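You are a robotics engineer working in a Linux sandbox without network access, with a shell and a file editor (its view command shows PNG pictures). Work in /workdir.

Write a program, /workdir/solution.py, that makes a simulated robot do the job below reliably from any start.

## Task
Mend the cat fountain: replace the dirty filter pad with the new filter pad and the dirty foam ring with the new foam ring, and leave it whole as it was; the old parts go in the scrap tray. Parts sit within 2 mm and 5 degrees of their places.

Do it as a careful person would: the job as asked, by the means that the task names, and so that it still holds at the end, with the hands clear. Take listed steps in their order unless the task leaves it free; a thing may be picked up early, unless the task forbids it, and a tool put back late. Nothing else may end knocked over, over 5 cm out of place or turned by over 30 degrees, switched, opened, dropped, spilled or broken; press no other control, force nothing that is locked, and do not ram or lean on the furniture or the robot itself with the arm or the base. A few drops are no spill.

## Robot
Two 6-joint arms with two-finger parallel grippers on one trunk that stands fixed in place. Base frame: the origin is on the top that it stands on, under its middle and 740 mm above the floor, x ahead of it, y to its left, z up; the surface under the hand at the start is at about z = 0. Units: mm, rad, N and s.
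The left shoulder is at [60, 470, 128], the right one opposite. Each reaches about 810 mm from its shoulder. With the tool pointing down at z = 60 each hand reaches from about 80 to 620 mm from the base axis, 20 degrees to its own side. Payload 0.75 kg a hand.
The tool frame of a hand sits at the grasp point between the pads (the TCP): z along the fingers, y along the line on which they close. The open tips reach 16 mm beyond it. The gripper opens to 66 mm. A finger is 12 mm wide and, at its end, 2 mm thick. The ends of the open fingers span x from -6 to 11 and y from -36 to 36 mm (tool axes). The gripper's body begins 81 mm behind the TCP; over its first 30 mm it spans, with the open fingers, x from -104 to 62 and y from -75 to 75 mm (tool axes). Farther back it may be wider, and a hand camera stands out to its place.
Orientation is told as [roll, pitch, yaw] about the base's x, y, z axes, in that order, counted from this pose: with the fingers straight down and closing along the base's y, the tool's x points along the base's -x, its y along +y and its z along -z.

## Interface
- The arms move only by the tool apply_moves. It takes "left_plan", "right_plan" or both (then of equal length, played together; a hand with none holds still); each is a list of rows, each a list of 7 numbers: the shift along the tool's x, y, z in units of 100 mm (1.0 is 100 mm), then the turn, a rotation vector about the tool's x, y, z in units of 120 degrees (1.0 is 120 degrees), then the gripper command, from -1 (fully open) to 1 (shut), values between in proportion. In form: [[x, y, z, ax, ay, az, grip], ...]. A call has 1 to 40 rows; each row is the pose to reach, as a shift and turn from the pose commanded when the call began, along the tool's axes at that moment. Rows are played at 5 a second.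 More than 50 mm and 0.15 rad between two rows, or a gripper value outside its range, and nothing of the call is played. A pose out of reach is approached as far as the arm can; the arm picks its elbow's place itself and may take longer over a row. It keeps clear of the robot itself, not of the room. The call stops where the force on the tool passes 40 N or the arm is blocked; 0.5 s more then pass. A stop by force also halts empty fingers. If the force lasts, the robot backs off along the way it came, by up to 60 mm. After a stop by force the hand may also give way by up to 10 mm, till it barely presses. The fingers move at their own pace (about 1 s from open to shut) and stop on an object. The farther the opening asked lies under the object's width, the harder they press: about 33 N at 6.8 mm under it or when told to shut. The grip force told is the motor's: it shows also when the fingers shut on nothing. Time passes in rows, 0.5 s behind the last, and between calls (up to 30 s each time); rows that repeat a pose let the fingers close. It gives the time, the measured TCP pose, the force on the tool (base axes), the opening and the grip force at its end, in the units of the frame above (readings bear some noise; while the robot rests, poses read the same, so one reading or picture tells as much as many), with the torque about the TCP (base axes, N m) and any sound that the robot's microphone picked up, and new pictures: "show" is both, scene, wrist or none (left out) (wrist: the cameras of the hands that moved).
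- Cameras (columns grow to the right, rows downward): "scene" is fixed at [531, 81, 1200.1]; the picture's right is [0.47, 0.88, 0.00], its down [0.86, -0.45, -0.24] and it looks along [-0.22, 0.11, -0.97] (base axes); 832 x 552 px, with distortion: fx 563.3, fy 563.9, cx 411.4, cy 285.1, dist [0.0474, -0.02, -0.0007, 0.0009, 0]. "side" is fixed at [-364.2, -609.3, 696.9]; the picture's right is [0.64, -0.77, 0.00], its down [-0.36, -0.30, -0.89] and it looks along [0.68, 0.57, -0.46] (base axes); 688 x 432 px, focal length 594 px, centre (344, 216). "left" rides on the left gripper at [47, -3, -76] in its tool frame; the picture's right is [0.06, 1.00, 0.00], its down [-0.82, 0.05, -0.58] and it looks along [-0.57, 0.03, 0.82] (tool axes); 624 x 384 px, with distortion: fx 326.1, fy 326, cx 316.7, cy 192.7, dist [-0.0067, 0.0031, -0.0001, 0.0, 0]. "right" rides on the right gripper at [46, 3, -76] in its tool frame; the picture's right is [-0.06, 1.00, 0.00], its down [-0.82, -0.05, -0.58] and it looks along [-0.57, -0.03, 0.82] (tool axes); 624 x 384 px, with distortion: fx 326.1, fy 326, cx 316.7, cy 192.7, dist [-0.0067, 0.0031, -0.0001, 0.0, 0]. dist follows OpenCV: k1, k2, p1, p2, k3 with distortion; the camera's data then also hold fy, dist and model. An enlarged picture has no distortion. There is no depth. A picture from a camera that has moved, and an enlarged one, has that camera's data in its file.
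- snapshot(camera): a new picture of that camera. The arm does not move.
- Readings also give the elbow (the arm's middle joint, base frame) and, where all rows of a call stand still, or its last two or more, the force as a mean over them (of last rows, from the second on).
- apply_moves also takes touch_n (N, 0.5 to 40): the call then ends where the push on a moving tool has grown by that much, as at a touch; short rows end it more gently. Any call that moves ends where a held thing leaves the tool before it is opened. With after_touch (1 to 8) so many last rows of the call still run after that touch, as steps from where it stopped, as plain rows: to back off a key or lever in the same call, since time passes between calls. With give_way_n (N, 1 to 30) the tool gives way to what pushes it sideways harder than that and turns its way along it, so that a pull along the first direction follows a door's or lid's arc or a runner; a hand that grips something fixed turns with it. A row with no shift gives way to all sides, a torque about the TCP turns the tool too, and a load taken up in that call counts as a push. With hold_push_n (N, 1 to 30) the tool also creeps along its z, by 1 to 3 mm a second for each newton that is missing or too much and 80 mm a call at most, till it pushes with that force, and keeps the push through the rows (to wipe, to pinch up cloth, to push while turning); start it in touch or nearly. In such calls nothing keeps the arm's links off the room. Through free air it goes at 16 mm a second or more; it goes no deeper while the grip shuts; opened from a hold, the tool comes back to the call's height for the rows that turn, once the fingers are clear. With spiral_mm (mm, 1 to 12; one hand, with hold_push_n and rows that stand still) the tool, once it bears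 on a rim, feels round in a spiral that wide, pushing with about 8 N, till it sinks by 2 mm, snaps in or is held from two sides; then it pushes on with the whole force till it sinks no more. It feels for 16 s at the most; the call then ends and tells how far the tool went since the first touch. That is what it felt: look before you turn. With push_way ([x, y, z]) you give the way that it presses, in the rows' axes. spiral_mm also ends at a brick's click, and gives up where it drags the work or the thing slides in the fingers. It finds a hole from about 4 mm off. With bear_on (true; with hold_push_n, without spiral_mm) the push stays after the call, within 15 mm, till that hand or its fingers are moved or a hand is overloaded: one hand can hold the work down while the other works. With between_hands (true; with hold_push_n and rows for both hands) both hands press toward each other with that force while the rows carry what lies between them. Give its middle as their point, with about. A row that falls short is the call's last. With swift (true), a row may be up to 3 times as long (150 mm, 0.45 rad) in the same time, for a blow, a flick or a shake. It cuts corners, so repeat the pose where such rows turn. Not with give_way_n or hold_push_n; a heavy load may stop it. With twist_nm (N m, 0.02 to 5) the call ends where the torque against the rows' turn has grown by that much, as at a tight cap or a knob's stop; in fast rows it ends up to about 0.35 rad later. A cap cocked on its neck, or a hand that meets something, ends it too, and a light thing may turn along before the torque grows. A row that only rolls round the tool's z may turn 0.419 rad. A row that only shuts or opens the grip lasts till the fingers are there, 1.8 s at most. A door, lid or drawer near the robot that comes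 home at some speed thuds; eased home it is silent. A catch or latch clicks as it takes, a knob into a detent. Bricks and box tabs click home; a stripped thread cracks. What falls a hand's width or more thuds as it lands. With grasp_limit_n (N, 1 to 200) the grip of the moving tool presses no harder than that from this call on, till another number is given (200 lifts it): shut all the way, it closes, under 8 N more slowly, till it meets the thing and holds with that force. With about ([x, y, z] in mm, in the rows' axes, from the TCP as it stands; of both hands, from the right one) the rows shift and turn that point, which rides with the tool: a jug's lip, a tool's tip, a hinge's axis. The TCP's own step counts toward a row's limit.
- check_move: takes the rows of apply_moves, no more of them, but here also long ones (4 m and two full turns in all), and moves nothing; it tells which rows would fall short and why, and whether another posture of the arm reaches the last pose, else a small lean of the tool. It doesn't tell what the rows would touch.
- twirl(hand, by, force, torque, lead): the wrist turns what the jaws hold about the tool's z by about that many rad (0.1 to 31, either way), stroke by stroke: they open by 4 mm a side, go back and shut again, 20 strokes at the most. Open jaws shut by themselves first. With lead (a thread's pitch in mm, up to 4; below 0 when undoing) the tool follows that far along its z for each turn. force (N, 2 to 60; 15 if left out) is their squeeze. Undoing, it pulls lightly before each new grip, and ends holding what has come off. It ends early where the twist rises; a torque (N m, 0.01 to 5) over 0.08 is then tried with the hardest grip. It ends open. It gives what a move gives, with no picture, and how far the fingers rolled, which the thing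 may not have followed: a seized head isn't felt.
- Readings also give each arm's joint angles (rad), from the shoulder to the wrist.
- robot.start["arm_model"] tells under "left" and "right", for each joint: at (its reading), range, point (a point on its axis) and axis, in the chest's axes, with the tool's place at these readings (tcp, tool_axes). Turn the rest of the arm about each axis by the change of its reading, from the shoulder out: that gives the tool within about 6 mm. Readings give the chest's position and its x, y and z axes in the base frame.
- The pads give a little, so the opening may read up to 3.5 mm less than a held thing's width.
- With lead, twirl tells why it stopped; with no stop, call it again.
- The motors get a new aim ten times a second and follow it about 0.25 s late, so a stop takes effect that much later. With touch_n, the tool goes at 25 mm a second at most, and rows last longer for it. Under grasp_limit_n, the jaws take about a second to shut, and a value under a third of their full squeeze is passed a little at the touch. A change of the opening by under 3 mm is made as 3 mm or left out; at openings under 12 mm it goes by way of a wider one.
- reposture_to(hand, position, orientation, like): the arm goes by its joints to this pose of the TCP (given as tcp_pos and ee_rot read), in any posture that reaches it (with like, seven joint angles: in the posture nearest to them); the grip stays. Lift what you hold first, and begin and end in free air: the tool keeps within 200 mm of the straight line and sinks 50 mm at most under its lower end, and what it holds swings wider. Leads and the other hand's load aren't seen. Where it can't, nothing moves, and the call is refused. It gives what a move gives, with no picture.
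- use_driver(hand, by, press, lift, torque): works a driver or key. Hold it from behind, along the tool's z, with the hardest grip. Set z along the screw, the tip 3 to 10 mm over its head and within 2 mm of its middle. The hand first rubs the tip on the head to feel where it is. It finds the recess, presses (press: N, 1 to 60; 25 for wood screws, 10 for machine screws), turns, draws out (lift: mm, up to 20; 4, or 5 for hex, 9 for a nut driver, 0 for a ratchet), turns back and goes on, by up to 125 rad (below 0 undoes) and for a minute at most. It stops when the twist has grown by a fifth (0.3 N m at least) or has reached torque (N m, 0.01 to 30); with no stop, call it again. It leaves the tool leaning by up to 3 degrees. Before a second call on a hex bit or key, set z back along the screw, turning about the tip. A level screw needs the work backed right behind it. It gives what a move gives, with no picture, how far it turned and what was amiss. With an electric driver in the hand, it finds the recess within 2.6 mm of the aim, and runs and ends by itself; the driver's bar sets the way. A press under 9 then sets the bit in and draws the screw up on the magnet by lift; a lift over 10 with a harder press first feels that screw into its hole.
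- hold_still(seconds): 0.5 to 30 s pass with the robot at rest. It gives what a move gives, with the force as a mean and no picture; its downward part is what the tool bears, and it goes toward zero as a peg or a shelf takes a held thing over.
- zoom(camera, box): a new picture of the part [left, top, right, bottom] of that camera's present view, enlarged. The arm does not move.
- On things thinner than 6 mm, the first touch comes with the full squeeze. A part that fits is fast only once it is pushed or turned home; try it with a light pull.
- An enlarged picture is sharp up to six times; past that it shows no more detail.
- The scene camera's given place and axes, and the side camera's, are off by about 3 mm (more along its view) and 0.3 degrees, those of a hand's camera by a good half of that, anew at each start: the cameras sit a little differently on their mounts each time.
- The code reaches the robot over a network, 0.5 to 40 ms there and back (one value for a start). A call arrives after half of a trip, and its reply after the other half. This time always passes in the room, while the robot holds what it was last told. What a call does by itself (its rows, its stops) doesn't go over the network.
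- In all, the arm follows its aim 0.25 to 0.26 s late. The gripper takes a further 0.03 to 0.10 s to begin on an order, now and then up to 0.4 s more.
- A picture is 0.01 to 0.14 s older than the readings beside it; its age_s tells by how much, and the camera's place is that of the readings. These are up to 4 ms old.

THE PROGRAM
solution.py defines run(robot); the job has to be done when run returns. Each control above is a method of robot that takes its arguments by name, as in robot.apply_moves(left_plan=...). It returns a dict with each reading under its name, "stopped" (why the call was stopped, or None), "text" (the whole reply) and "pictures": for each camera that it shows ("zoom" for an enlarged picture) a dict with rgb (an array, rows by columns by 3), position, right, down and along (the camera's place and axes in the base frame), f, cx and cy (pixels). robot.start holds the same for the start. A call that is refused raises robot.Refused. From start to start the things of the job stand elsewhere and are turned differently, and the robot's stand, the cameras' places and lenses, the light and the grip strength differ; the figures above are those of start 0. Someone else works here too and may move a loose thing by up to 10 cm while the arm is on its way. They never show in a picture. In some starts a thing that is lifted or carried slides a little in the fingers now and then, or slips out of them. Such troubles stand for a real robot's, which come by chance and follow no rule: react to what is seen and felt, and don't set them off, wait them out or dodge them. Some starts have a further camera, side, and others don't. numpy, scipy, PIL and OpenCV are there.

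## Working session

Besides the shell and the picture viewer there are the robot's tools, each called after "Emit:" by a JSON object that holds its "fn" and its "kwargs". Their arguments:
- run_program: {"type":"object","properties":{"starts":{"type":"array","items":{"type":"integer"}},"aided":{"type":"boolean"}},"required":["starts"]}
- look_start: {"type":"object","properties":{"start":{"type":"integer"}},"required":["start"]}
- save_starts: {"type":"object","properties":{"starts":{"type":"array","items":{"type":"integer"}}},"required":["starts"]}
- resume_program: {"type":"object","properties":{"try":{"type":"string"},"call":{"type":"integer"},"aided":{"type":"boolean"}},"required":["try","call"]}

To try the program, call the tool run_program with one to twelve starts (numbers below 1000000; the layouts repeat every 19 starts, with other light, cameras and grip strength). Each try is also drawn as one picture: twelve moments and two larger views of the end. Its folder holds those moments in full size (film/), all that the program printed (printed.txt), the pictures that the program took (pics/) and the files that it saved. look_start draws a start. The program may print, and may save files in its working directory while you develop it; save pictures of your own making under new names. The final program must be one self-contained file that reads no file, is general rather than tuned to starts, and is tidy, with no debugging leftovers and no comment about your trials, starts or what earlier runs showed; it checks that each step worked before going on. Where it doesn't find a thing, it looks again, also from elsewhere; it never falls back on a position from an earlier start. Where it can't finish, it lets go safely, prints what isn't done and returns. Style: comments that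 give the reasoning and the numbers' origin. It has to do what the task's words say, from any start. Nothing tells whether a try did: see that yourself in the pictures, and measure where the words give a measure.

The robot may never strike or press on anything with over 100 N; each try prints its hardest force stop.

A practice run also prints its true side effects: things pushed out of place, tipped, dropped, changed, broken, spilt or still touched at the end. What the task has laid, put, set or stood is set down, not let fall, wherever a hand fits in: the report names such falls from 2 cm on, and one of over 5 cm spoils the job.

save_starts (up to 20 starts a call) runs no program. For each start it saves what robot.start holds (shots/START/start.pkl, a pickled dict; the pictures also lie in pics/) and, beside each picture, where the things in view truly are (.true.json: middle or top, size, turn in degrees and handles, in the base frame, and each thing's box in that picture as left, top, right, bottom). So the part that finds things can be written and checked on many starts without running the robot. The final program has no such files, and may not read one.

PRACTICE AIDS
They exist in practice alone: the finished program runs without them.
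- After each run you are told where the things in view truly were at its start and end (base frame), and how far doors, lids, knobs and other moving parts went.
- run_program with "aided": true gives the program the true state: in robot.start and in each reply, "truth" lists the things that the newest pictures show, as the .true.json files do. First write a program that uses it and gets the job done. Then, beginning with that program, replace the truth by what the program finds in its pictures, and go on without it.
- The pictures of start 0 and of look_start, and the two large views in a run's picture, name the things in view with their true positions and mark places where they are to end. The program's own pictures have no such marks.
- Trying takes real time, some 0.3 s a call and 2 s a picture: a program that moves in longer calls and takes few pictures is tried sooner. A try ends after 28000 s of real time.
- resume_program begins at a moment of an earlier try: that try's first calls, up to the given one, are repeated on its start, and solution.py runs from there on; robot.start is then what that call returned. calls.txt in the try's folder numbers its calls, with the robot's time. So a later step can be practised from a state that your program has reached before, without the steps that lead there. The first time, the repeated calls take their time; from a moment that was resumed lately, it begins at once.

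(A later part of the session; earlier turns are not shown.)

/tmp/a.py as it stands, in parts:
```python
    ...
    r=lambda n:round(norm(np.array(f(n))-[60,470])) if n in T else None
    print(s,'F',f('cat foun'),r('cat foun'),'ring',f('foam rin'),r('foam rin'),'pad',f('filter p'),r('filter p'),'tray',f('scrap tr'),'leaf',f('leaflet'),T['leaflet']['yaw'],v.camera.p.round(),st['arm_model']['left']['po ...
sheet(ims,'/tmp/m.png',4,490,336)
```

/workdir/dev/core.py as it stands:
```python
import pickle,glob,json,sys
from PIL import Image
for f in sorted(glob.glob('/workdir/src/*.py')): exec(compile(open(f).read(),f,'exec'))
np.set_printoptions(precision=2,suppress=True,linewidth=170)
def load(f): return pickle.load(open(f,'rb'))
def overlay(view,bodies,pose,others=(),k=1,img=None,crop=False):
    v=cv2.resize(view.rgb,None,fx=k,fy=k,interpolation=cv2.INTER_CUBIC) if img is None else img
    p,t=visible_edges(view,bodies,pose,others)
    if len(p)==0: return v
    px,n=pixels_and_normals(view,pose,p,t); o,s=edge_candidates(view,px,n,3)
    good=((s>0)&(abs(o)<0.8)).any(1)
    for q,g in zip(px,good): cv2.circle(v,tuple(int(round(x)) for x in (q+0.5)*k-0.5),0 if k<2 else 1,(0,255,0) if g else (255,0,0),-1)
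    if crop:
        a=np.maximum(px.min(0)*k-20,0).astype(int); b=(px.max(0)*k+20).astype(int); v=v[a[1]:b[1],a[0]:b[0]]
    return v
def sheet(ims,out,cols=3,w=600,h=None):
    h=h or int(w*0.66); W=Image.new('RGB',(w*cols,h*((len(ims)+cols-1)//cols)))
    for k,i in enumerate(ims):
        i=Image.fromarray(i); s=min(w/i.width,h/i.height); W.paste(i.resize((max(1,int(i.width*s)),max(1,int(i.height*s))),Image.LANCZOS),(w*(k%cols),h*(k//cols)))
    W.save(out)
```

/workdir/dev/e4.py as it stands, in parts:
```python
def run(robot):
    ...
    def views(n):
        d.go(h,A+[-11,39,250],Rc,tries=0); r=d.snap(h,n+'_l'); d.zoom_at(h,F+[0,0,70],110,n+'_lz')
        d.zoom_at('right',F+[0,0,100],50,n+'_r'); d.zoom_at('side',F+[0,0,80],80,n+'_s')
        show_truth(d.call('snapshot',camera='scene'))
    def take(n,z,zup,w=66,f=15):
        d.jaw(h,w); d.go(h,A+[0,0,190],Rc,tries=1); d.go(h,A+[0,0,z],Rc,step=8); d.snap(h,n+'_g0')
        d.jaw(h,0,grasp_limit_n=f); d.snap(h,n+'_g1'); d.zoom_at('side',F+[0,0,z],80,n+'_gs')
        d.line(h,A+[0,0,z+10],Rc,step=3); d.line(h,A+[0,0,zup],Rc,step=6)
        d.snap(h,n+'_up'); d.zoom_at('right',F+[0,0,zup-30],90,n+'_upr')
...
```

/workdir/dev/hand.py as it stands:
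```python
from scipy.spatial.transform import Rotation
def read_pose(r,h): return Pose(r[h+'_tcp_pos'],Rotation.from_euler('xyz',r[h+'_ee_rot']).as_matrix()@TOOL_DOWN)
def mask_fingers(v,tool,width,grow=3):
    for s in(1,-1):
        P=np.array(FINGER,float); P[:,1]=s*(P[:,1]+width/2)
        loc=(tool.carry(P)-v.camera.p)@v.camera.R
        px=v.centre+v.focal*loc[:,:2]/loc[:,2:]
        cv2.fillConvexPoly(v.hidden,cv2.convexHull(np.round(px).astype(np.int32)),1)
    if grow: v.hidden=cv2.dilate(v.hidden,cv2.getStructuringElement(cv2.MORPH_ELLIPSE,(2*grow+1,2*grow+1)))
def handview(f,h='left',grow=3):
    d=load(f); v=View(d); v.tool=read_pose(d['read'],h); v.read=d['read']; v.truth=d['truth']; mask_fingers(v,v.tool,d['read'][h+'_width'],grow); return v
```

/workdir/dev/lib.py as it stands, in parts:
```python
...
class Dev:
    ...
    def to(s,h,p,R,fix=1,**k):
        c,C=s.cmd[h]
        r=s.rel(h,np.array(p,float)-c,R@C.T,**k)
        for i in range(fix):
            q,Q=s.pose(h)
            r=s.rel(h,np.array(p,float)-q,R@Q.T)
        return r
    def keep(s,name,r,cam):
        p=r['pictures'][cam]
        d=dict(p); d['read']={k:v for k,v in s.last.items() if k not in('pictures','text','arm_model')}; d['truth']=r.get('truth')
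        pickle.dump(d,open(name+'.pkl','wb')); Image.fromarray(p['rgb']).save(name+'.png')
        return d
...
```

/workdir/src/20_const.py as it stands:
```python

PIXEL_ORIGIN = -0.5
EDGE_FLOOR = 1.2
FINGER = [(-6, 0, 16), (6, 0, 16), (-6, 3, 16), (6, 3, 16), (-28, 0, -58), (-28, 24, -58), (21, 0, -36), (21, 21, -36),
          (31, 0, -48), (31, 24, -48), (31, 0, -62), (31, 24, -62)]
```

View /tmp/m.png

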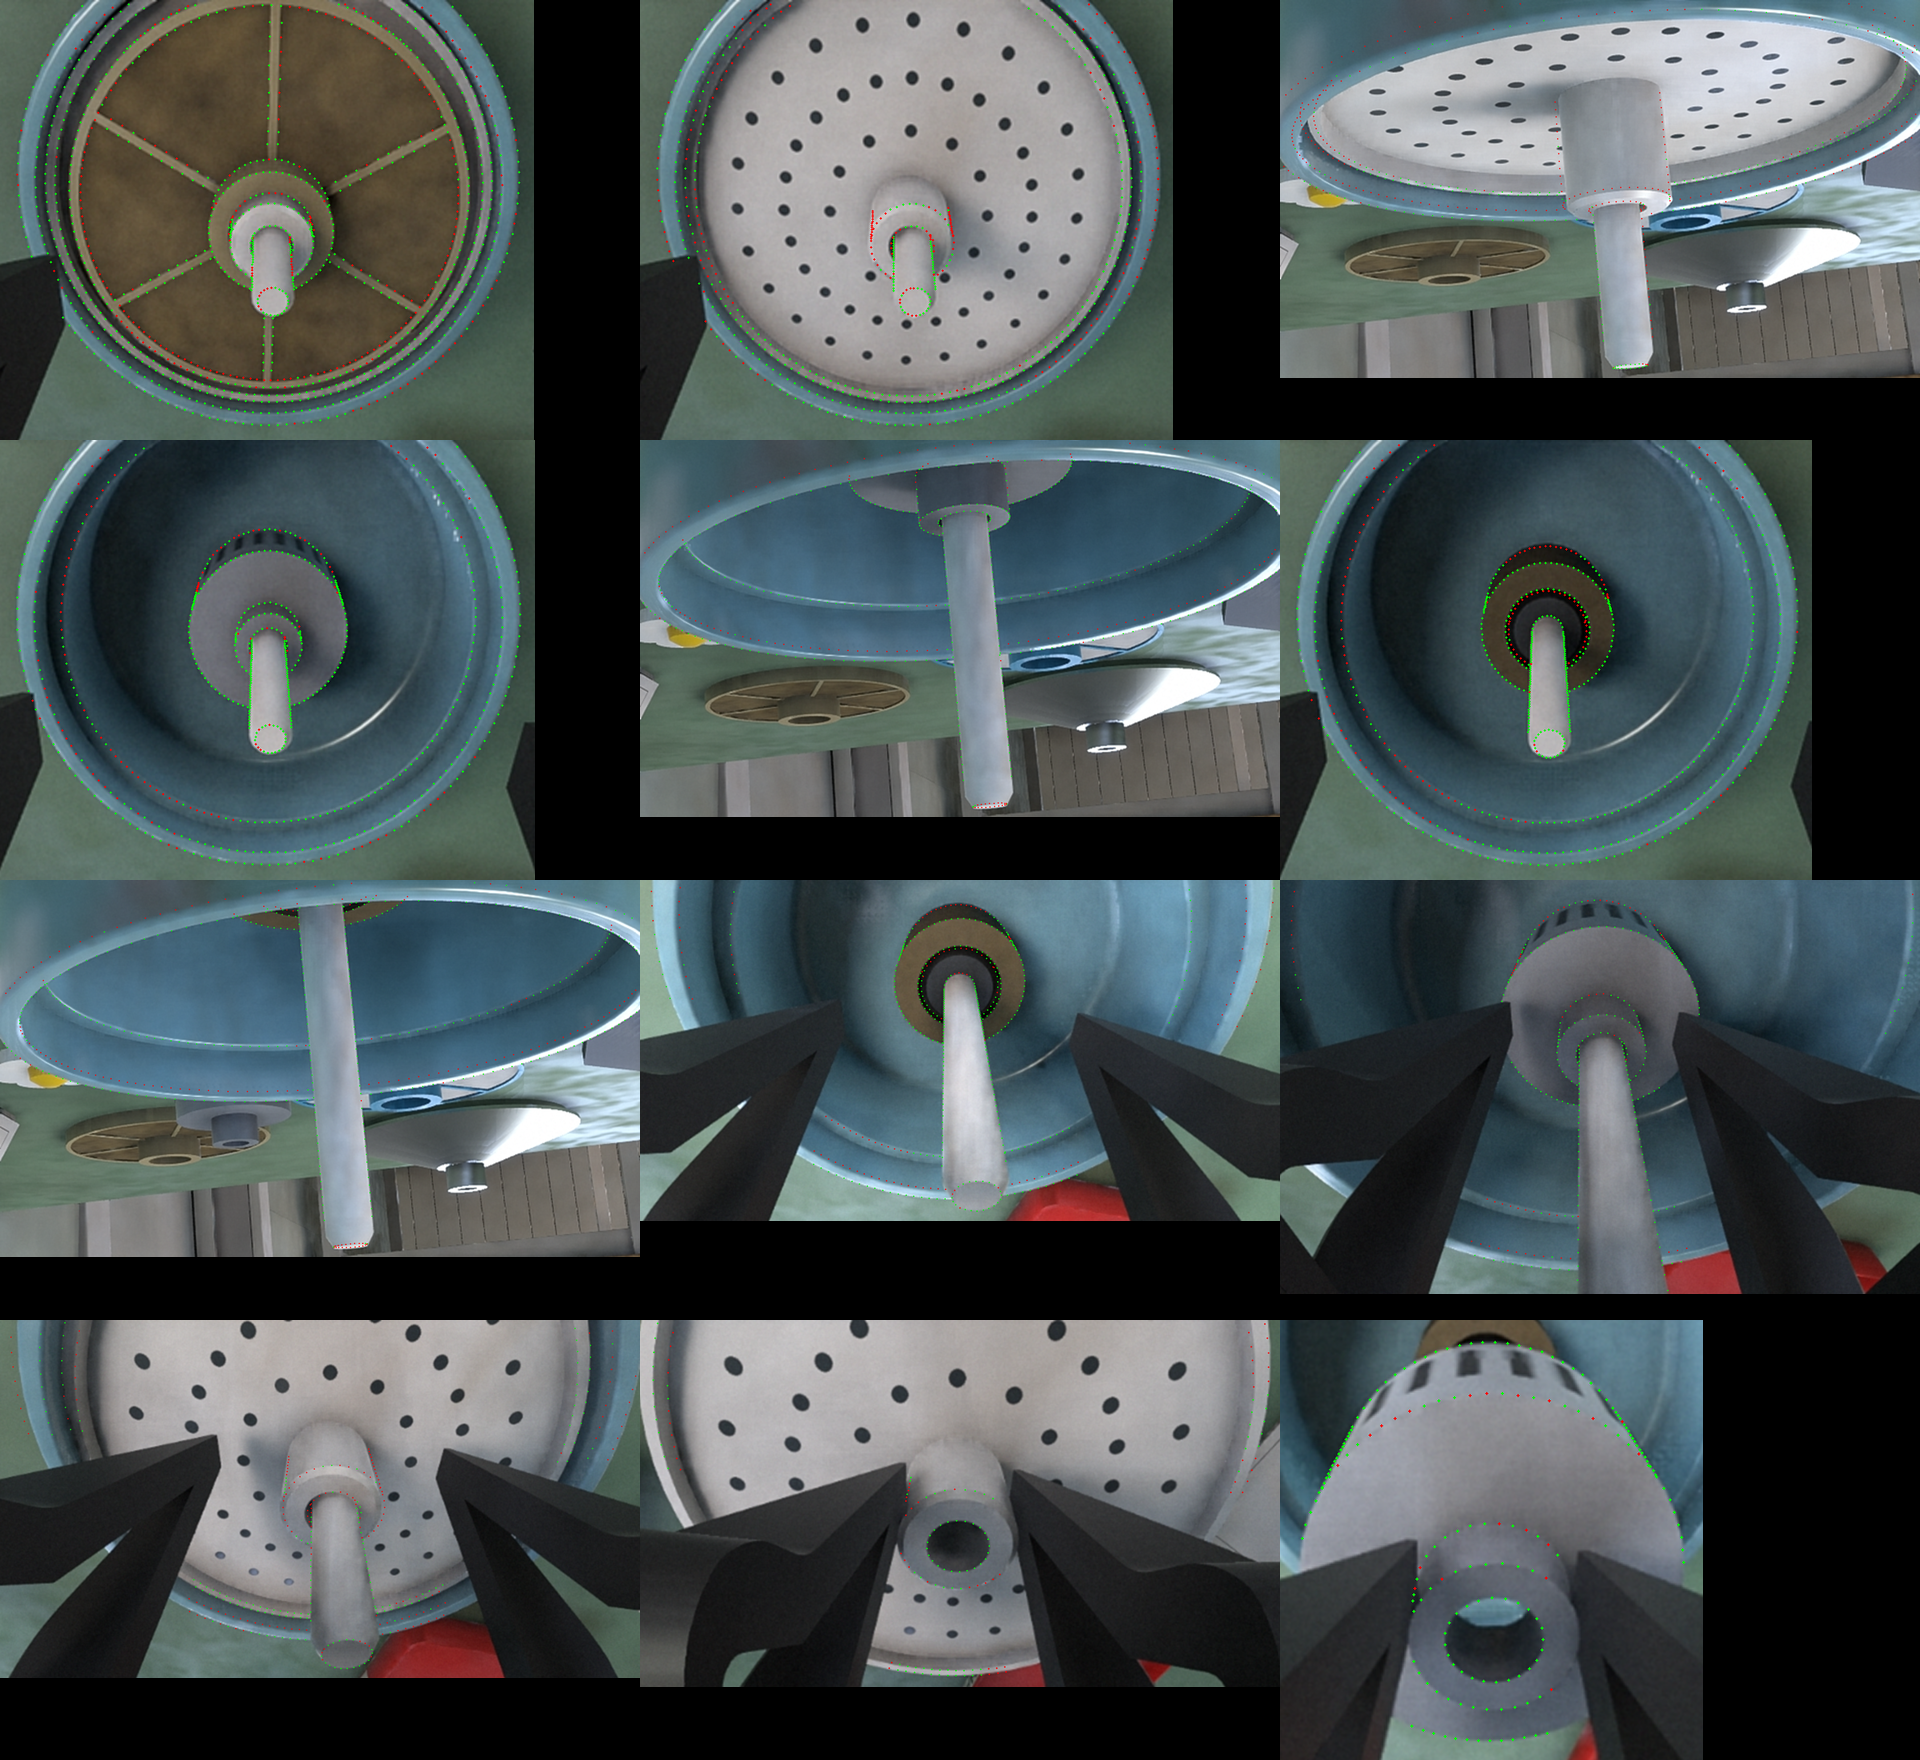

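```bash
cd /workdir && sed -i "s/,T\['leaflet'\]\['yaw'\],v.camera.p.round(),st\['arm_model'\]\['left'\]\['point'\]\[1\],st\['chest position'\])/,v.camera.p.round())/" /tmp/a.py && python3 /tmp/a.py | tail -9
```

```text
10 F [183.0, 144.0] 348 ring [345.0, 196.0] 395 pad [379.0, 436.0] 321 tray [440.0, -120.0] leaf None [ -93.   64. 1150.]
11 F [251.0, 158.0] 366 ring [412.0, 284.0] 398 pad [293.0, 468.0] 233 tray [440.0, -120.0] leaf [590.0, 307.0] [ -74. -466. 1009.]
12 F [111.0, 142.0] 332 ring [296.0, 122.0] 420 pad [225.0, 388.0] 184 tray [340.0, -120.0] leaf [486.0, 259.0] [-121.   -4. 1138.]
13 F [194.0, 215.0] 288 ring [444.0, 179.0] 482 pad [344.0, 414.0] 289 tray [440.0, -120.0] leaf [597.0, 257.0] [ 308.  103. 1172.]
14 F [185.0, 95.0] 395 ring [213.0, 261.0] 259 pad [283.0, 533.0] 232 tray [390.0, -120.0] leaf [540.0, 243.0] [  -4.  -26. 1220.]
15 F [204.0, 108.0] 390 ring [283.0, 321.0] 268 pad [266.0, 460.0] 206 tray [440.0, -120.0] leaf [568.0, 251.0] [ -21. -191. 1146.]
16 F [185.0, 147.0] 346 ring [340.0, 348.0] 305 pad [401.0, 580.0] 358 tray [440.0, -120.0] leaf [604.0, 230.0] [  -7.  159. 1239.]
17 F [273.0, 128.0] 403 ring [364.0, 323.0] 338 pad [301.0, 555.0] 256 tray [440.0, -120.0] leaf [604.0, 230.0] [-111.  -70. 1166.]
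18 F [212.0, 194.0] 315 ring [362.0, 80.0] 493 pad [294.0, 459.0] 234 tray [440.0, -120.0] leaf [597.0, 246.0] [  25.  -22. 1184.]
```

View /tmp/m.png

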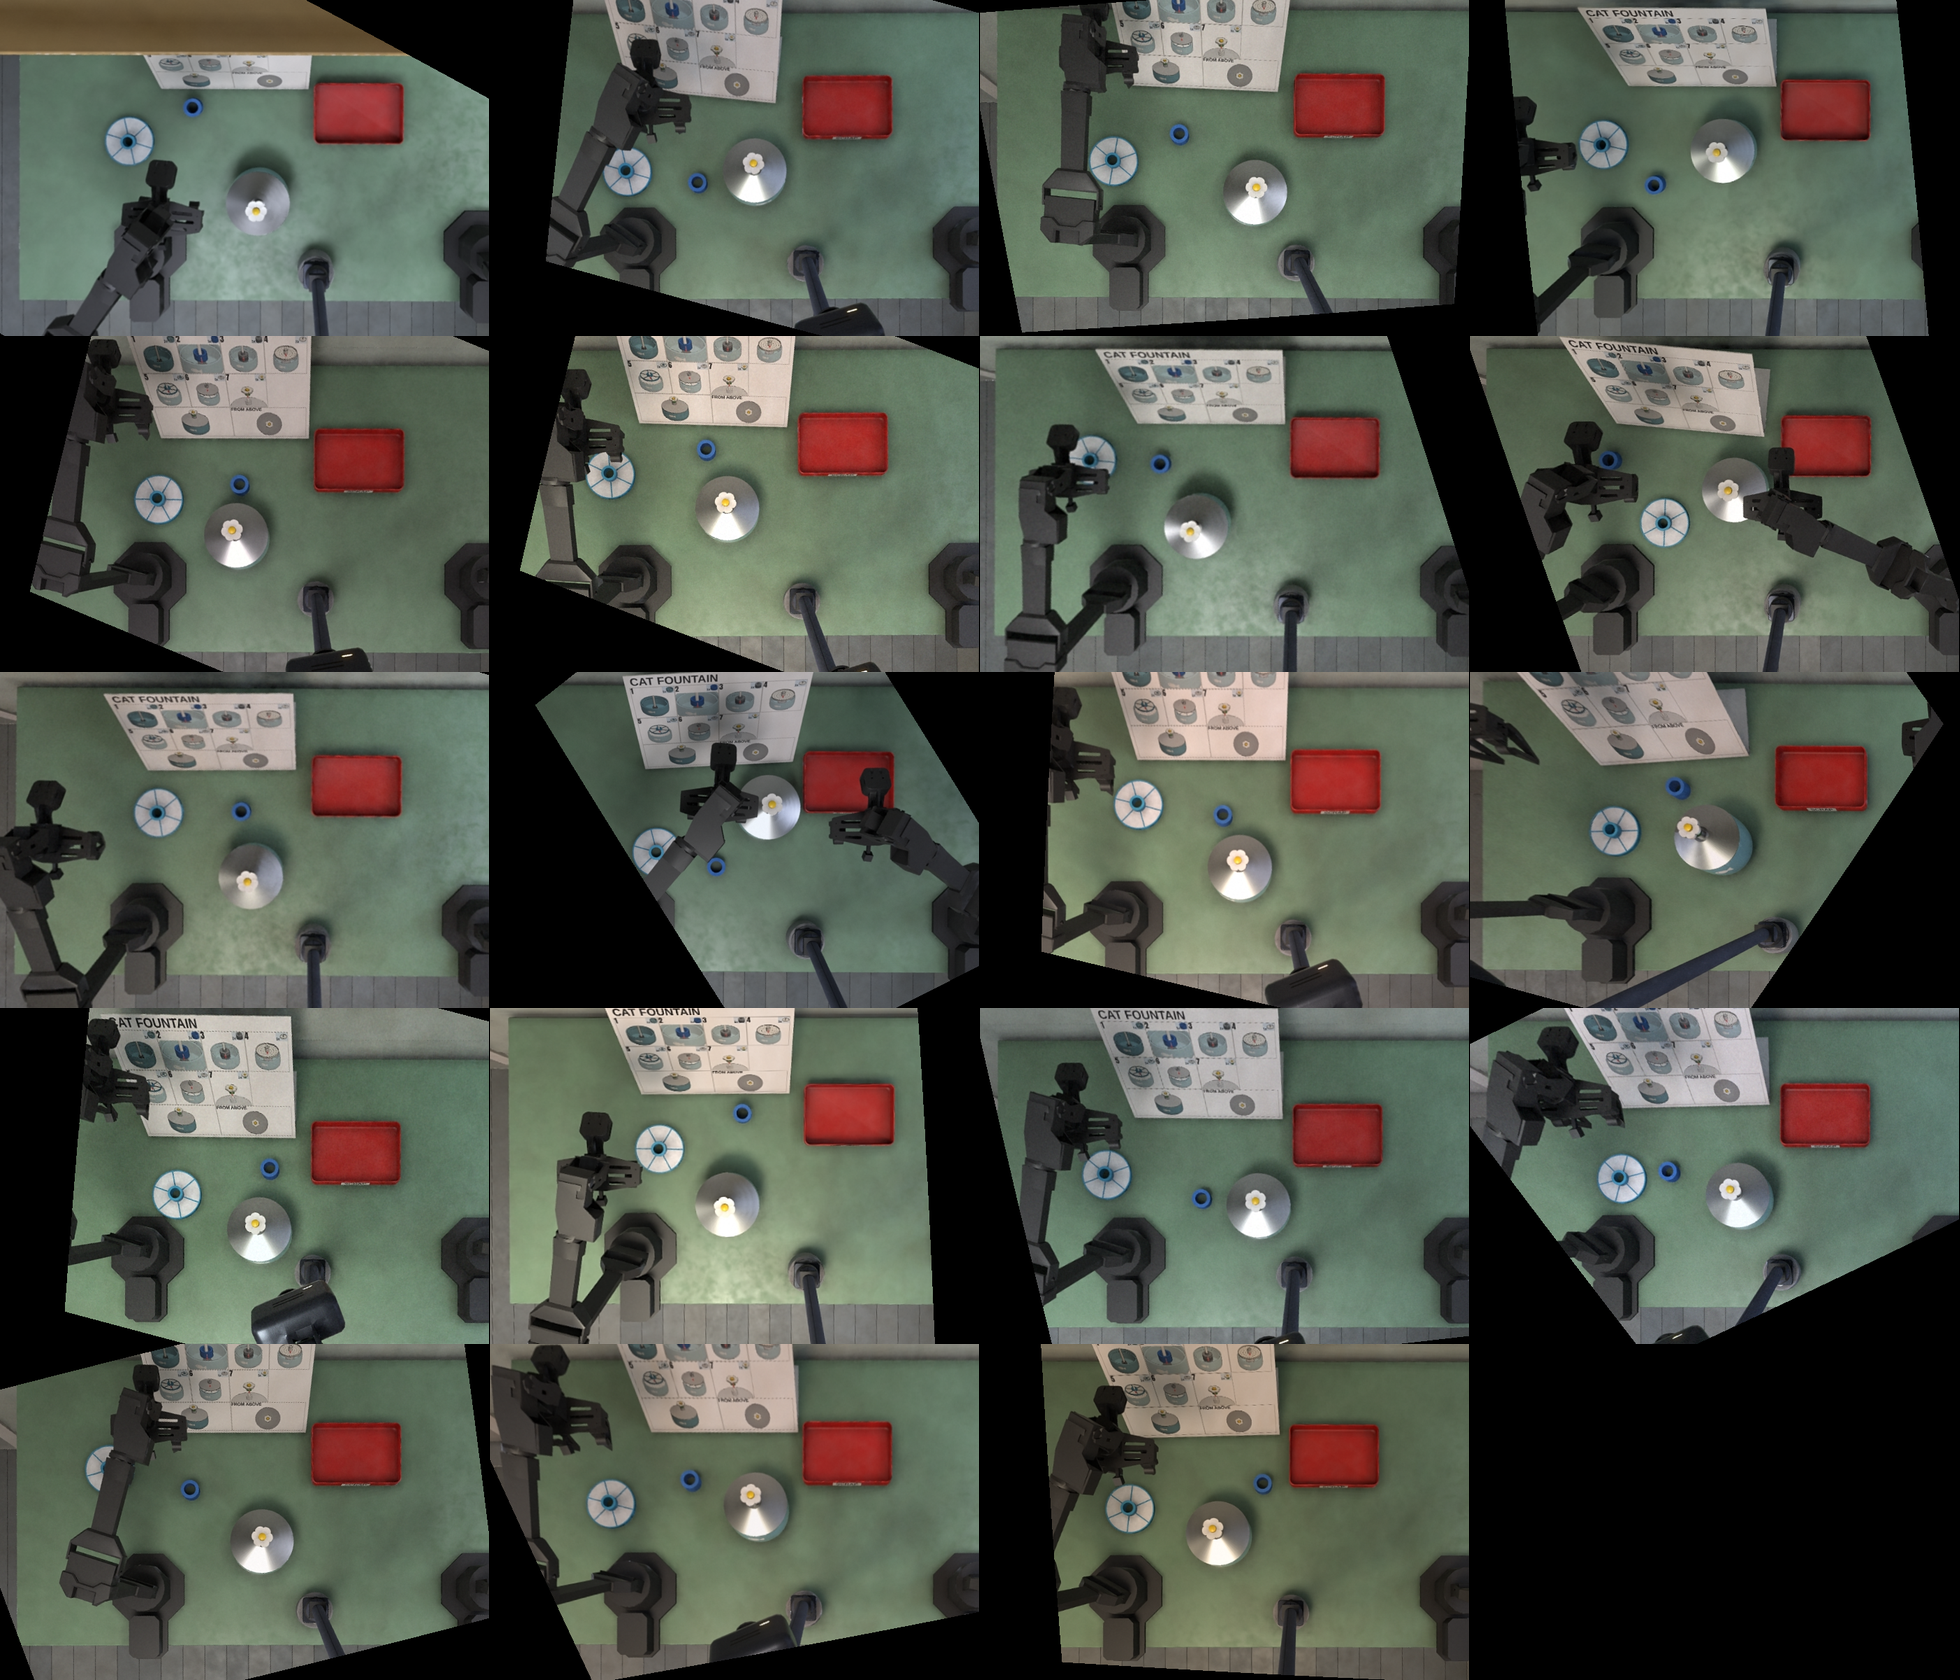

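```bash
cd /workdir && for s in 1 8; do grep -o "err.*" runs/009_start$s/printed.txt | sed 's/ F\[.*//; s/  */ /g' | head -16; echo; done; sed -n 1,6p runs/009_start8/calls.txt | cut -c1-200; python3 -c "
import pickle
d=pickle.load(open('runs/009_start8/c03_stee.pkl','rb')); print(d['read']); print({k:v for k,v in d.items() if k not in('rgb','read','truth')}); print(d['truth'])
d=pickle.load(open('runs/007_start1/v3_lz.pkl','rb')); print({k:v for k,v in d.items() if k not in('rgb','read','truth')},d['rgb'].shape)"
```

```text
err[ 0.35 -0.48 1.46] [-0.8 -0.45 0.01] qe[ 0.02 -0.47 0.25 -0.01 -0.7 0.01] sg[ 0 -1 -1 0 1 0] b[-0.02 -0.87 -0.24 0. 0.09 0.02]
err[ 0.65 -0.88 -0.8 ] [-0.35 -0.06 0.11] qe[ 0.09 0.01 0.19 -0.12 -0.54 -0.01] sg[ 1 -1 1 -1 -1 1] b[ 0.05 -0.86 -0.11 -0.08 -0.08 0.01]
err[ 0.85 -0.58 -1.45] [ 0.42 -0.09 0.17] qe[-0.08 0.45 -0.12 0.34 0.1 -0.3 ] sg[-1 -1 1 1 -1 -1] b[-0.01 -0.55 -0.19 0.02 -0.01 -0.11]
err[-0.25 -0.91 4.32] [-0.49 -0.31 0.04] qe[-0.11 -0.3 -0.47 -0.02 0.18 -0.15] sg[ 1 1 -1 -1 1 1] b[-0.09 -0.76 -0.4 0.01 0.11 -0.22]
err[-0.48 0.19 0. ] [-0.21 -0.07 -0.19] qe[ 0.02 -0.18 0.23 -0.11 -0.19 0.28] sg[ 1 -1 1 -1 -1 1] b[-0.07 -0.89 -0.24 -0.07 -0.02 -0.1 ]
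err[ 1.64 -1. 0.07] [ 0.1 -0.11 0.27] qe[ 0.16 0.33 -0.29 0.15 0.04 -0.1 ] sg[-1 -1 -1 1 1 -1] b[ 0.04 -0.65 -0.44 0.04 0.01 -0.17]
err[-0.83 0.37 1.72] [-0.35 -0.2 0.01] qe[-0.12 -0.42 0.18 0.04 -0.16 -0.14] sg[ 1 1 -1 -1 1 -1] b[-0.04 -0.95 -0.31 0.07 -0.1 -0.27]
err[ 0.39 -0.25 0.8 ] [-0.12 0.15 -0.42] qe[ 0.12 0.02 -0.19 -0.15 0.1 0.56] sg[ 1 1 -1 1 1 1] b[ 0.04 -0.93 -0.45 -0.04 -0.03 -0.15]
err[-0.01 0.2 -1.37] [ 0.25 0.17 -0.11] qe[ 0.04 0.14 0.11 -0.04 0.05 0.14] sg[-1 -1 -1 1 1 -1] b[ 0.07 -0.83 -0.37 -0.07 0. -0.05]
err[-0.46 -0.86 1.9 ] [-0.39 -0.13 -0.28] qe[-0.06 -0.18 -0.12 -0.15 -0.05 0.25] sg[ 1 1 1 -1 -1 1] b[ 0.02 -0.96 -0.46 -0.18 -0.03 0.07]
err[-0.1 0.02 0.82] [-0.01 0. 0.16] qe[-0.01 -0.03 -0.13 -0.01 0.15 -0.16] sg[-1 1 -1 1 1 -1] b[ 0.02 -0.98 -0.55 -0.18 0.07 -0.05]
err[ 0.21 0.97 -2.13] [ 0.52 -0.26 -0.02] qe[-0.16 0.1 0.3 0.42 0.02 -0.14] sg[-1 -1 1 1 -1 -1] b[-0.1 -0.91 -0.34 -0.08 0.09 -0.15]
err[1.23 0.1 1.26] [-0.23 -0.25 -0.23] qe[ 0.14 -0.11 -0.11 0.08 -0.13 0.37] sg[ 1 1 -1 -1 1 1] b[ 0. -0.98 -0.42 -0.02 0. -0.03]
err[0.27 0.37 0. ] [-0.09 0.04 0.08] qe[ 0.11 -0.07 0.09 -0.09 -0.07 0.05] sg[ 1 1 -1 -1 -1 -1] b[ 0.08 -1.03 -0.35 -0.08 -0.05 0. ]
err[-0.13 0.25 -1. ] [-0.07 0.4 -0. ] qe[ 0.08 0.37 -0.03 0.01 0.07 0.08] sg[ 0 1 1 1 -1 0] b[ 0.08 -0.49 -0.37 -0.04 0.1 -0.04]
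err[ 0.47 -0.4 -1.84] [-0.84 0.3 -0.26] qe[-0.23 0.99 0.05 -0.08 -0.12 0.09] sg[ 1 -1 1 -1 1 1] b[-0.05 0.01 -0.34 -0.1 0.01 0.03]

err[ 0.82 -0.83 0.66] [-0.38 0.02 0.09] qe[ 0.2 -0.01 -0.12 -0.18 -0.22 0.09] sg[-1 -1 -1 -1 1 1] b[ 0.06 -0.58 -0.5 -0.19 0.09 0.16]
err[-0.19 -0.11 -2.8 ] [ 0.33 -0. -0.21] qe[-0.13 0.24 0.3 0.13 -0.24 0.07] sg[ 1 -1 1 -1 -1 1] b[-0.03 -0.41 -0.29 -0.1 -0.07 0.21]
err[ 0.58 -0.41 -1.55] [0.34 0.01 0.41] qe[-0.08 0.41 -0.02 0.27 0.05 -0.55] sg[-1 -1 1 1 -1 -1] b[-0.09 -0.13 -0.3 0.01 -0.04 0.09]
err[-0.11 -0.18 5.82] [-0.79 -0.41 0.06] qe[-0.01 -0.63 -0.46 -0.04 0.2 -0.08] sg[ 1 1 -1 -1 1 1] b[-0.09 -0.57 -0.51 -0.02 0.1 0.04]
err[-1. 0.91 -1.8 ] [0.11 0.2 0.1 ] qe[ 0.02 -0.09 0.44 -0.09 -0.16 -0.04] sg[ 1 -1 1 -1 -1 1] b[-0.08 -0.63 -0.3 -0.08 -0.01 0.01]
err[ 1.03 -1.52 -0.73] [ 0.28 -0.05 0.1 ] qe[ 0.15 0.49 -0.23 0.06 -0. 0.06] sg[-1 -1 -1 1 1 -1] b[ 0.03 -0.28 -0.47 -0.04 -0.01 0.05]
err[-0.96 0.56 4.22] [-0.46 -0.33 0.03] qe[-0.23 -0.59 -0.18 0.16 0.24 -0.27] sg[ 1 1 -1 -1 1 -1] b[-0.1 -0.7 -0.59 0.07 0.15 -0.07]
err[-0.04 -0.32 0.8 ] [-0.43 0.06 -0.24] qe[ 0.1 -0.21 0.07 -0.21 -0.24 0.34] sg[ 1 1 -1 1 1 1] b[-0.04 -0.85 -0.54 -0.04 -0.01 0.05]
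err[ 0.36 -0.02 -2.77] [0.28 0.3 0.09] qe[ 0.2 0.23 0.31 -0.19 -0.17 0.08] sg[-1 -1 -1 1 1 -1] b[ 0.1 -0.69 -0.34 -0.15 -0.13 0.11]
err[-1.56 0.51 1.3 ] [-0.16 -0.03 -0.17] qe[-0.14 -0.35 0.13 -0.07 0.08 0.03] sg[ 1 1 1 -1 -1 1] b[-0. -0.94 -0.25 -0.2 -0.07 0.13]
err[ 1.21 -0.05 0.42] [-0.09 -0.07 -0.04] qe[ 0.18 0.01 -0.1 0.04 -0.04 0.22] sg[-1 1 -1 1 1 -1] b[ 0.12 -0.93 -0.31 -0.17 -0.1 0.25]
err[ 0.02 -0.82 -2.63] [ 0.35 -0.1 0.14] qe[-0.17 0.37 0.17 0.2 -0.17 -0.33] sg[-1 -1 1 1 1 -1] b[ 0.01 -0.67 -0.2 -0.06 -0.22 0.13]
err[-0.16 0.78 2.66] [-0.47 -0.34 -0.09] qe[-0.02 -0.5 -0. 0.09 -0.08 0.07] sg[ 1 1 -1 -1 1 1] b[-0.01 -1.02 -0.2 0. -0.27 0.18]
err[-0.19 0.37 -0.9 ] [0.19 0.58 0.21] qe[ 0.25 0.23 -0.05 -0.41 0.28 0.06] sg[ 1 1 1 -1 -1 -1] b[ 0.12 -0.86 -0.23 -0.1 -0.1 0.22]
err[-0.84 1.1 -0.8 ] [ 0.02 0.17 -0.07] qe[ 0.21 -0. 0.17 0. 0.01 0.28] sg[-1 1 1 -1 -1 -1] b[ 0.12 -0.95 -0.22 -0.19 -0.1 0.12]
err[-0.57 -0.7 -3.84] [-0.34 0.75 0. ] qe[-0.09 0.71 0.23 -0.09 -0.14 -0.01] sg[ 1 -1 1 -1 1 1] b[ 0.06 -0.45 -0.06 -0.25 -0.2 0.11]

1 0.8 s reposture_to
2 2.7 s apply_moves
3 4.7 s apply_moves
4 8.7 s apply_moves
5 9.4 s apply_moves
6 10.4 s hold_still
{'stopped': None, 'time': 21.1, 'left_tcp_pos': [205.3, 195.4, 213.7], 'left_ee_rot': [-0.065, -0.002, -1.492], 'left_force': [-4.7, 6.3, -4.5], 'left_mean force': [-5.06, 6.83, -5.4], 'left_ft_torque': [-0.18, -0.21, 0.06], 'left_width': 66.1, 'left_gripper_force': 0.0, 'left_joint angles': [1.045, -0.143, 0.0, 1.782, 0.059, 1.529, -0.449], 'left_elbow': [68.0, 455.9, 433.0], 'right_tcp_pos': [246.0, -400.4, 331.8], 'right_ee_rot': [-0.002, -0.007, 0.003], 'right_force': [3.5, 1.0, 0.7], 'right_mean force': [3.22, 1.02, 1.76], 'right_ft_torque': [0.05, -0.02, 0.06], 'right_width': 66.1, 'right_gripper_force': 0.0, 'right_joint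 angles': [0.361, -0.468, 0.0, 1.667, -0.003, 1.937, 0.356], 'right_elbow': [-17.1, -499.2, 422.8], 'chest position': [-0.1, 0.2, 128.2], 'chest axes': [[1.0, 0.0, 0.0], [0.0, 1.0, 0.0], [0.0, 0.0, 1.0]], 'truth': [{'name': 'cat fountain bowl', 'centre': [197.0, 166.0, 69.0], 'size': [170.0, 170.0, 138.0], 'yaw': -74.0, 'tilt': 0, 'foot_top_z': [0.0, 138.0]}, {'name': 'foam ring', 'centre': [367.0, 202.0, 13.0], 'size': [51.0, 51.0, 26.0], 'yaw': -47.0, 'tilt': 0, 'foot_top_z': [0.0, 26.0]}, {'name': 'filter pad', 'centre': [362.0, 439.0, 11.0], 'size': [138.0, 138.0, 21.0], 'yaw': -50.0, 'tilt': 0, 'foot_top_z': [0.0, 21.0]}, {'name': 'steel dome', 'centre': [197.0, 166.0, 98.0], 'size': [170.0, 170.0, 48.0], 'yaw': -74.0, 'tilt': 0, 'foot_top_z': [74.0, 122.0]}, {'name': 'flower spout', 'centre': [197.0, 166.0, 139.0], 'size': [54.0, 54.0, 33.0], 'yaw': -74.0, 'tilt': 0, 'foot_top_z': [122.0, 155.0]}, {'name': 'scrap tray', 'top': [440.0, -120.0, 4.0], 'size': [244.0, 164.0], 'yaw': -90.0}, {'name': 'leaflet', 'centre': [581.0, 261.0, 133.0], 'size': [420.0, 193.0, 265.0], 'yaw': -89.0, 'tilt': 0, 'foot_top_z': [0.0, 265.0]}]}
{'position': array([204.4, 241.6, 290.6]), 'right': array([ 0.9883,  0.1379, -0.0655]), 'down': array([ 0.1503, -0.8056,  0.5732]), 'along': array([ 0.0262, -0.5763, -0.8168]), 'f': 326.1, 'cx': 316.7, 'cy': 192.7, 'fy': 326.0, 'dist': array([-0.0067,  0.0031, -0.0001,  0.    ,  0.    ]), 'model': 'radial', 'age_s': 0.123}
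[{'name': 'cat fountain bowl', 'centre': [197.0, 166.0, 69.0], 'size': [170.0, 170.0, 138.0], 'yaw': -74.0, 'tilt': 0, 'foot_top_z': [0.0, 138.0]}, {'name': 'foam ring', 'centre': [367.0, 202.0, 13.0], 'size': [51.0, 51.0, 26.0], 'yaw': -47.0, 'tilt': 0, 'foot_top_z': [0.0, 26.0]}, {'name': 'filter pad', 'centre': [362.0, 439.0, 11.0], 'size': [138.0, 138.0, 21.0], 'yaw': -50.0, 'tilt': 0, 'foot_top_z': [0.0, 21.0]}, {'name': 'steel dome', 'centre': [197.0, 166.0, 98.0], 'size': [170.0, 170.0, 48.0], 'yaw': -74.0, 'tilt': 0, 'foot_top_z': [74.0, 122.0]}, {'name': 'flower spout', 'centre': [197.0, 166.0, 139.0], 'size': [54.0, 54.0, 33.0], 'yaw': -74.0, 'tilt': 0, 'foot_top_z': [122.0, 155.0]}, {'name': 'scrap tray', 'top': [440.0, -120.0, 4.0], 'size': [244.0, 164.0], 'yaw': -90.0}, {'name': 'leaflet', 'centre': [581.0, 261.0, 133.0], 'size': [420.0, 193.0, 265.0], 'yaw': -89.0, 'tilt': 0, 'foot_top_z': [0.0, 265.0]}]
{'position': array([216.1, 227.7, 326.6]), 'right': array([0.9403, 0.3397, 0.0175]), 'down': array([ 0.2618, -0.7555,  0.6007]), 'along': array([ 0.2173, -0.5603, -0.7993]), 'f': 454.5, 'cx': 323.3, 'cy': 271.9, 'age_s': 0.028} (382, 624, 3)
```

```bash
cd /workdir && cat > src/10_geometry.py <<'E'
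import itertools
import math

import cv2
import numpy as np
from scipy.spatial.transform import Rotation

DEG = math.pi / 180
UP = np.array([0.0, 0.0, 1.0])
TOOL_DOWN = np.diag([-1.0, 1.0, -1.0])      # the tool's axes at roll = pitch = yaw = 0


class Setback(Exception):
    """A step did not work out; it is worth looking again and trying anew."""


class DeadEnd(Exception):
    """The job cannot go on."""


# ---------------------------------------------------------------- geometry

def turn(vector):
    return cv2.Rodrigues(np.asarray(vector, float))[0]


def turn_vector(matrix):
    return Rotation.from_matrix(matrix).as_rotvec()


def turn_about(axis, angle):
    """The turn about x, y or z (0, 1, 2); an array of angles gives an array of turns."""
    matrix = np.zeros(np.shape(angle) + (3, 3))
    a, b = (axis + 1) % 3, (axis + 2) % 3
    matrix[..., axis, axis] = 1
    matrix[..., a, a] = matrix[..., b, b] = np.cos(angle)
    matrix[..., b, a] = np.sin(angle)
    matrix[..., a, b] = -np.sin(angle)
    return matrix


def turn_x(angle):
    return turn_about(0, angle)


def turn_y(angle):
    return turn_about(1, angle)


def turn_z(angle):
    return turn_about(2, angle)


def turn_between(a, b):
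    """The smallest turn that takes the unit vector a to b."""
    axis = np.cross(a, b)
    size = norm(axis)
    if size < 1e-9:
        return np.eye(3) if a @ b > 0 else turn_x(math.pi)
    return turn(axis / size * math.atan2(size, a @ b))


def norm(vector):
    return float(np.linalg.norm(vector))


def wrap(angle, period=2 * math.pi):
    return (angle + period / 2) % period - period / 2


def heading(angle):
    return np.array([math.cos(angle), math.sin(angle), 0.0])


def circle(radius, z, count):
    """Points and tangents of a circle round the z axis."""
    angles = (np.arange(count) + 0.5) * 2 * math.pi / count
    cos, sin = np.cos(angles), np.sin(angles)
    return (np.column_stack([radius * cos, radius * sin, np.full(count, float(z))]),
            np.column_stack([-sin, cos, np.zeros(count)]))


def segment(a, b, count):
    """Points and tangents of the straight edge from a to b."""
    a, b = np.array(a, float), np.array(b, float)
    return a + np.outer((np.arange(count) + 0.5) / count, b - a), np.tile((b - a) / norm(b - a), (count, 1))


def joined(edges):
    return tuple(np.concatenate(column) for column in zip(*edges))


def repeated(edge, times):
    """An edge and its copies, evenly spread round the z axis."""
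    turns = turn_z(np.arange(times) * 2 * math.pi / times)
    return joined([(edge[0] @ R.T, edge[1] @ R.T) for R in turns])


class Pose:
    """A place p and axes R (columns). A part's frame sits in the middle of its foot, with z up its axis."""

    def __init__(self, p=(0, 0, 0), R=None):
        self.p = np.array(p, float)
        self.R = np.eye(3) if R is None else np.array(R, float)

    def __mul__(self, other):
        return Pose(self.p + self.R @ other.p, self.R @ other.R)

    def inverse(self):
        return Pose(-self.R.T @ self.p, self.R.T)

    def carry(self, points):
        return np.asarray(points) @ self.R.T + self.p

    def moved(self, shift):
        return Pose(self.p + shift, self.R)

    def raised(self, height):
        return Pose(self.p + height * UP, self.R)

    def spun(self, angle):
        return Pose(self.p, self.R @ turn_z(angle))

    def at(self, height):
        """The point of the z axis at this height."""
        return self.p + height * self.R[:, 2]

    @property
    def tilt(self):
        return math.acos(np.clip(self.R[2, 2], -1, 1))

    @property
    def yaw(self):
        level = turn_between(self.R[:, 2], UP) @ self.R
        return math.atan2(level[1, 0], level[0, 0])


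def standing(xy, z=0.0, yaw=0.0):
    return Pose([xy[0], xy[1], z], turn_z(yaw))


def apart(a, b):
    """The distance of two points seen from above."""
    return math.hypot(a[0] - b[0], a[1] - b[1])
E
rm src/20_const.py
cat > src/30_vision.py <<'E'


# ---------------------------------------------------------------- pictures

EDGE_FLOOR = 1.2        # the least step in tone per pixel that counts as an edge; grain stays below it


class View:
    """A picture with its camera. The camera's frame: x to the right, y down, z along the view."""

    def __init__(self, picture):
        self.rgb = np.ascontiguousarray(picture["rgb"], dtype=np.uint8)
        self.height, self.width = self.rgb.shape[:2]
        axes = np.column_stack([picture["right"], picture["down"], picture["along"]])
        self.camera = Pose(picture["position"], Rotation.from_matrix(axes).as_matrix())
        self.focal = np.array([picture["f"], picture.get("fy") or picture["f"]], float)
        self.centre = np.array([picture["cx"], picture["cy"]], float) - 0.5     # arrays count from pixel middles
        dist = picture.get("dist")
        self.dist = np.zeros(5) if dist is None else np.array(dist, float)
        self.hidden = np.zeros((self.height, self.width), np.uint8)     # where the fingers are
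        self.joints = None                                              # a hand's picture: the arm's angles
        # The square root evens out the contrast between dim and bright pictures and patches.
        tone = np.sqrt(self.rgb.astype(np.float32) + 8)
        self.tone = cv2.GaussianBlur(tone * (100 / tone.mean()), (0, 0), 0.8)
        self._edge_maps = None

    def project(self, points):
        local = (np.asarray(points, float) - self.camera.p) @ self.camera.R
        depth = np.maximum(local[..., 2], 1.0)
        x, y = np.clip(local[..., 0] / depth, -1.5, 1.5), np.clip(local[..., 1] / depth, -1.5, 1.5)
        k1, k2, p1, p2, k3 = self.dist
        rr = x * x + y * y
        gain = 1 + rr * (k1 + rr * (k2 + rr * k3))
        bent = np.stack([x * gain + 2 * p1 * x * y + p2 * (rr + 2 * x * x),
                         y * gain + p1 * (rr + 2 * y * y) + 2 * p2 * x * y], -1)
        return self.centre + self.focal * bent

    def ray(self, pixel):
        """The unit vector through this pixel."""
        bent = ((np.asarray(pixel, float) - self.centre) / self.focal).reshape(1, 1, 2)
        way = self.camera.R @ np.append(cv2.undistortPoints(bent, np.eye(3), self.dist), 1)
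        return way / norm(way)

    def on_level(self, pixel, z):
        """Where the ray through this pixel meets the level z."""
        ray = self.ray(pixel)
        return self.camera.p + ray * (z - self.camera.p[2]) / min(ray[2], -0.05)

    def scale(self, point):
        """Pixels per mm at this point."""
        return self.focal[0] / max(norm(point - self.camera.p), 1.0)

    def shows(self, pixels, margin=2):
        u, v = pixels[..., 0], pixels[..., 1]
        inside = (u > margin) & (u < self.width - 1 - margin) & (v > margin) & (v < self.height - 1 - margin)
        column = np.clip(u, 0, self.width - 1).astype(int)
        row = np.clip(v, 0, self.height - 1).astype(int)
        return inside & (self.hidden[row, column] == 0)

    @staticmethod
    def sample(image, pixels):
        grid = np.asarray(pixels, np.float32).reshape(-1, pixels.shape[-2], 2)
        values = cv2.remap(image, grid, None, cv2.INTER_LINEAR, borderMode=cv2.BORDER_REPLICATE)
        return values.reshape(pixels.shape[:-1] + image.shape[2:])

    def edge_maps(self):
        """For 8 directions: near 1 beside an edge that runs across it, near 0 on a plain surface."""
        if self._edge_maps is None:
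            dx = cv2.Sobel(self.tone, cv2.CV_32F, 1, 0, scale=1 / 8)
            dy = cv2.Sobel(self.tone, cv2.CV_32F, 0, 1, scale=1 / 8)
            xx, xy, yy = (dx * dx).sum(2), (dx * dy).sum(2), (dy * dy).sum(2)
            power = xx + yy
            knee = max(6 * float(np.median(power)), 2.0)        # most of a picture is plain: the median is grain
            maps = []
            for angle in np.arange(8) * math.pi / 4:
                aligned = ((xx - yy) * math.cos(angle) + 2 * xy * math.sin(angle)) / (power + 1e-6)
                strength = np.maximum(aligned, 0) ** 2 * power / (power + knee)
                strength[self.hidden > 0] = 0
                maps.append(cv2.GaussianBlur(strength.astype(np.float32), (0, 0), 1.2))
            self._edge_maps = np.stack(maps)
        return self._edge_maps


class Shape:
    """A turned body. outline: its section as (radius, height) corners. circles: the edges that show well, as
    (radius, height), or as (radius, height, rounding) for the outer (+) or inner (-) contour of a rounded lip.
    walls: (radius, from, to) of cylinders whose flanks show. marks: further edges as (points, tangents), which
    come round again after a turn by period."""

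    def __init__(self, outline=(), circles=(), walls=(), marks=None, period=None):
        self.outline = list(outline)
        self.faces = list(zip(self.outline, self.outline[1:] + self.outline[:1]))
        self.circles, self.walls, self.marks, self.period = list(circles), list(walls), marks, period
        self.radius = max((r for r, _ in outline), default=0)
        self.height = max((z for _, z in outline), default=0)

    def edges(self, eye):
        """Points and tangents of the edges as seen from eye (all in the shape's frame)."""
        edges = [] if self.marks is None else [self.marks]
        for radius, z, *rounding in self.circles:
            points, tangents = circle(radius, z, int(np.clip(3 * radius, 24, 150)))
            if rounding:
                across = np.cross(tangents, eye - points)
                points += rounding[0] * across / np.linalg.norm(across, axis=1, keepdims=True)
            edges.append((points, tangents))
        aside = math.hypot(eye[0], eye[1])
        for radius, low, high in self.walls:
            if aside > 1.5 * radius:
                for side in (1, -1):
                    flank = (radius + 0.02) * heading(math.atan2(eye[1], eye[0]) + side * math.acos(radius / aside))
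                    edges.append(segment(flank + low * UP, flank + high * UP, int((high - low) / 2)))
        return joined(edges)

    def hides(self, points, eye):
        """Which points have this body between them and the eye (all in the shape's frame)."""
        way = eye - points
        way = way / np.linalg.norm(way, axis=1, keepdims=True)
        hidden = np.zeros(len(points), bool)
        pp, pw, ww = [(a[:, :2] * b[:, :2]).sum(1) for a, b in ((points, points), (points, way), (way, way))]
        with np.errstate(all="ignore"):
            for (r0, z0), (r1, z1) in self.faces:       # t > 0.8 mm: an edge is not hidden by its own faces
                if z0 == z1:
                    t = (z0 - points[:, 2]) / way[:, 2]
                    radius = np.sqrt(pp + 2 * t * pw + t * t * ww)
                    hidden |= (t > 0.8) & (radius > min(r0, r1)) & (radius < max(r0, r1))
                elif r0 or r1:
                    slope = (r1 - r0) / (z1 - z0)
                    radius, growth = r0 + slope * (points[:, 2] - z0), slope * way[:, 2]
                    a, b, c = ww - growth ** 2, pw - radius * growth, pp - radius ** 2
                    root = np.sqrt(b * b - a * c)
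                    for t in ((-b - root) / a, (-b + root) / a):
                        z = points[:, 2] + t * way[:, 2]
                        hidden |= (t > 0.8) & (z > min(z0, z1)) & (z < max(z0, z1))
        return hidden


class Sighting:
    """A fitted pose. count: how many edge points were found; share: their part of those in view. weight: the
    inverse covariance of (shift, turn) about the pose, in base axes."""

    def __init__(self, pose, share=0.0, count=0, weight=None):
        self.pose, self.share, self.count, self.weight = pose, share, count, weight

    @property
    def merit(self):
        return self.share ** 2 * self.count


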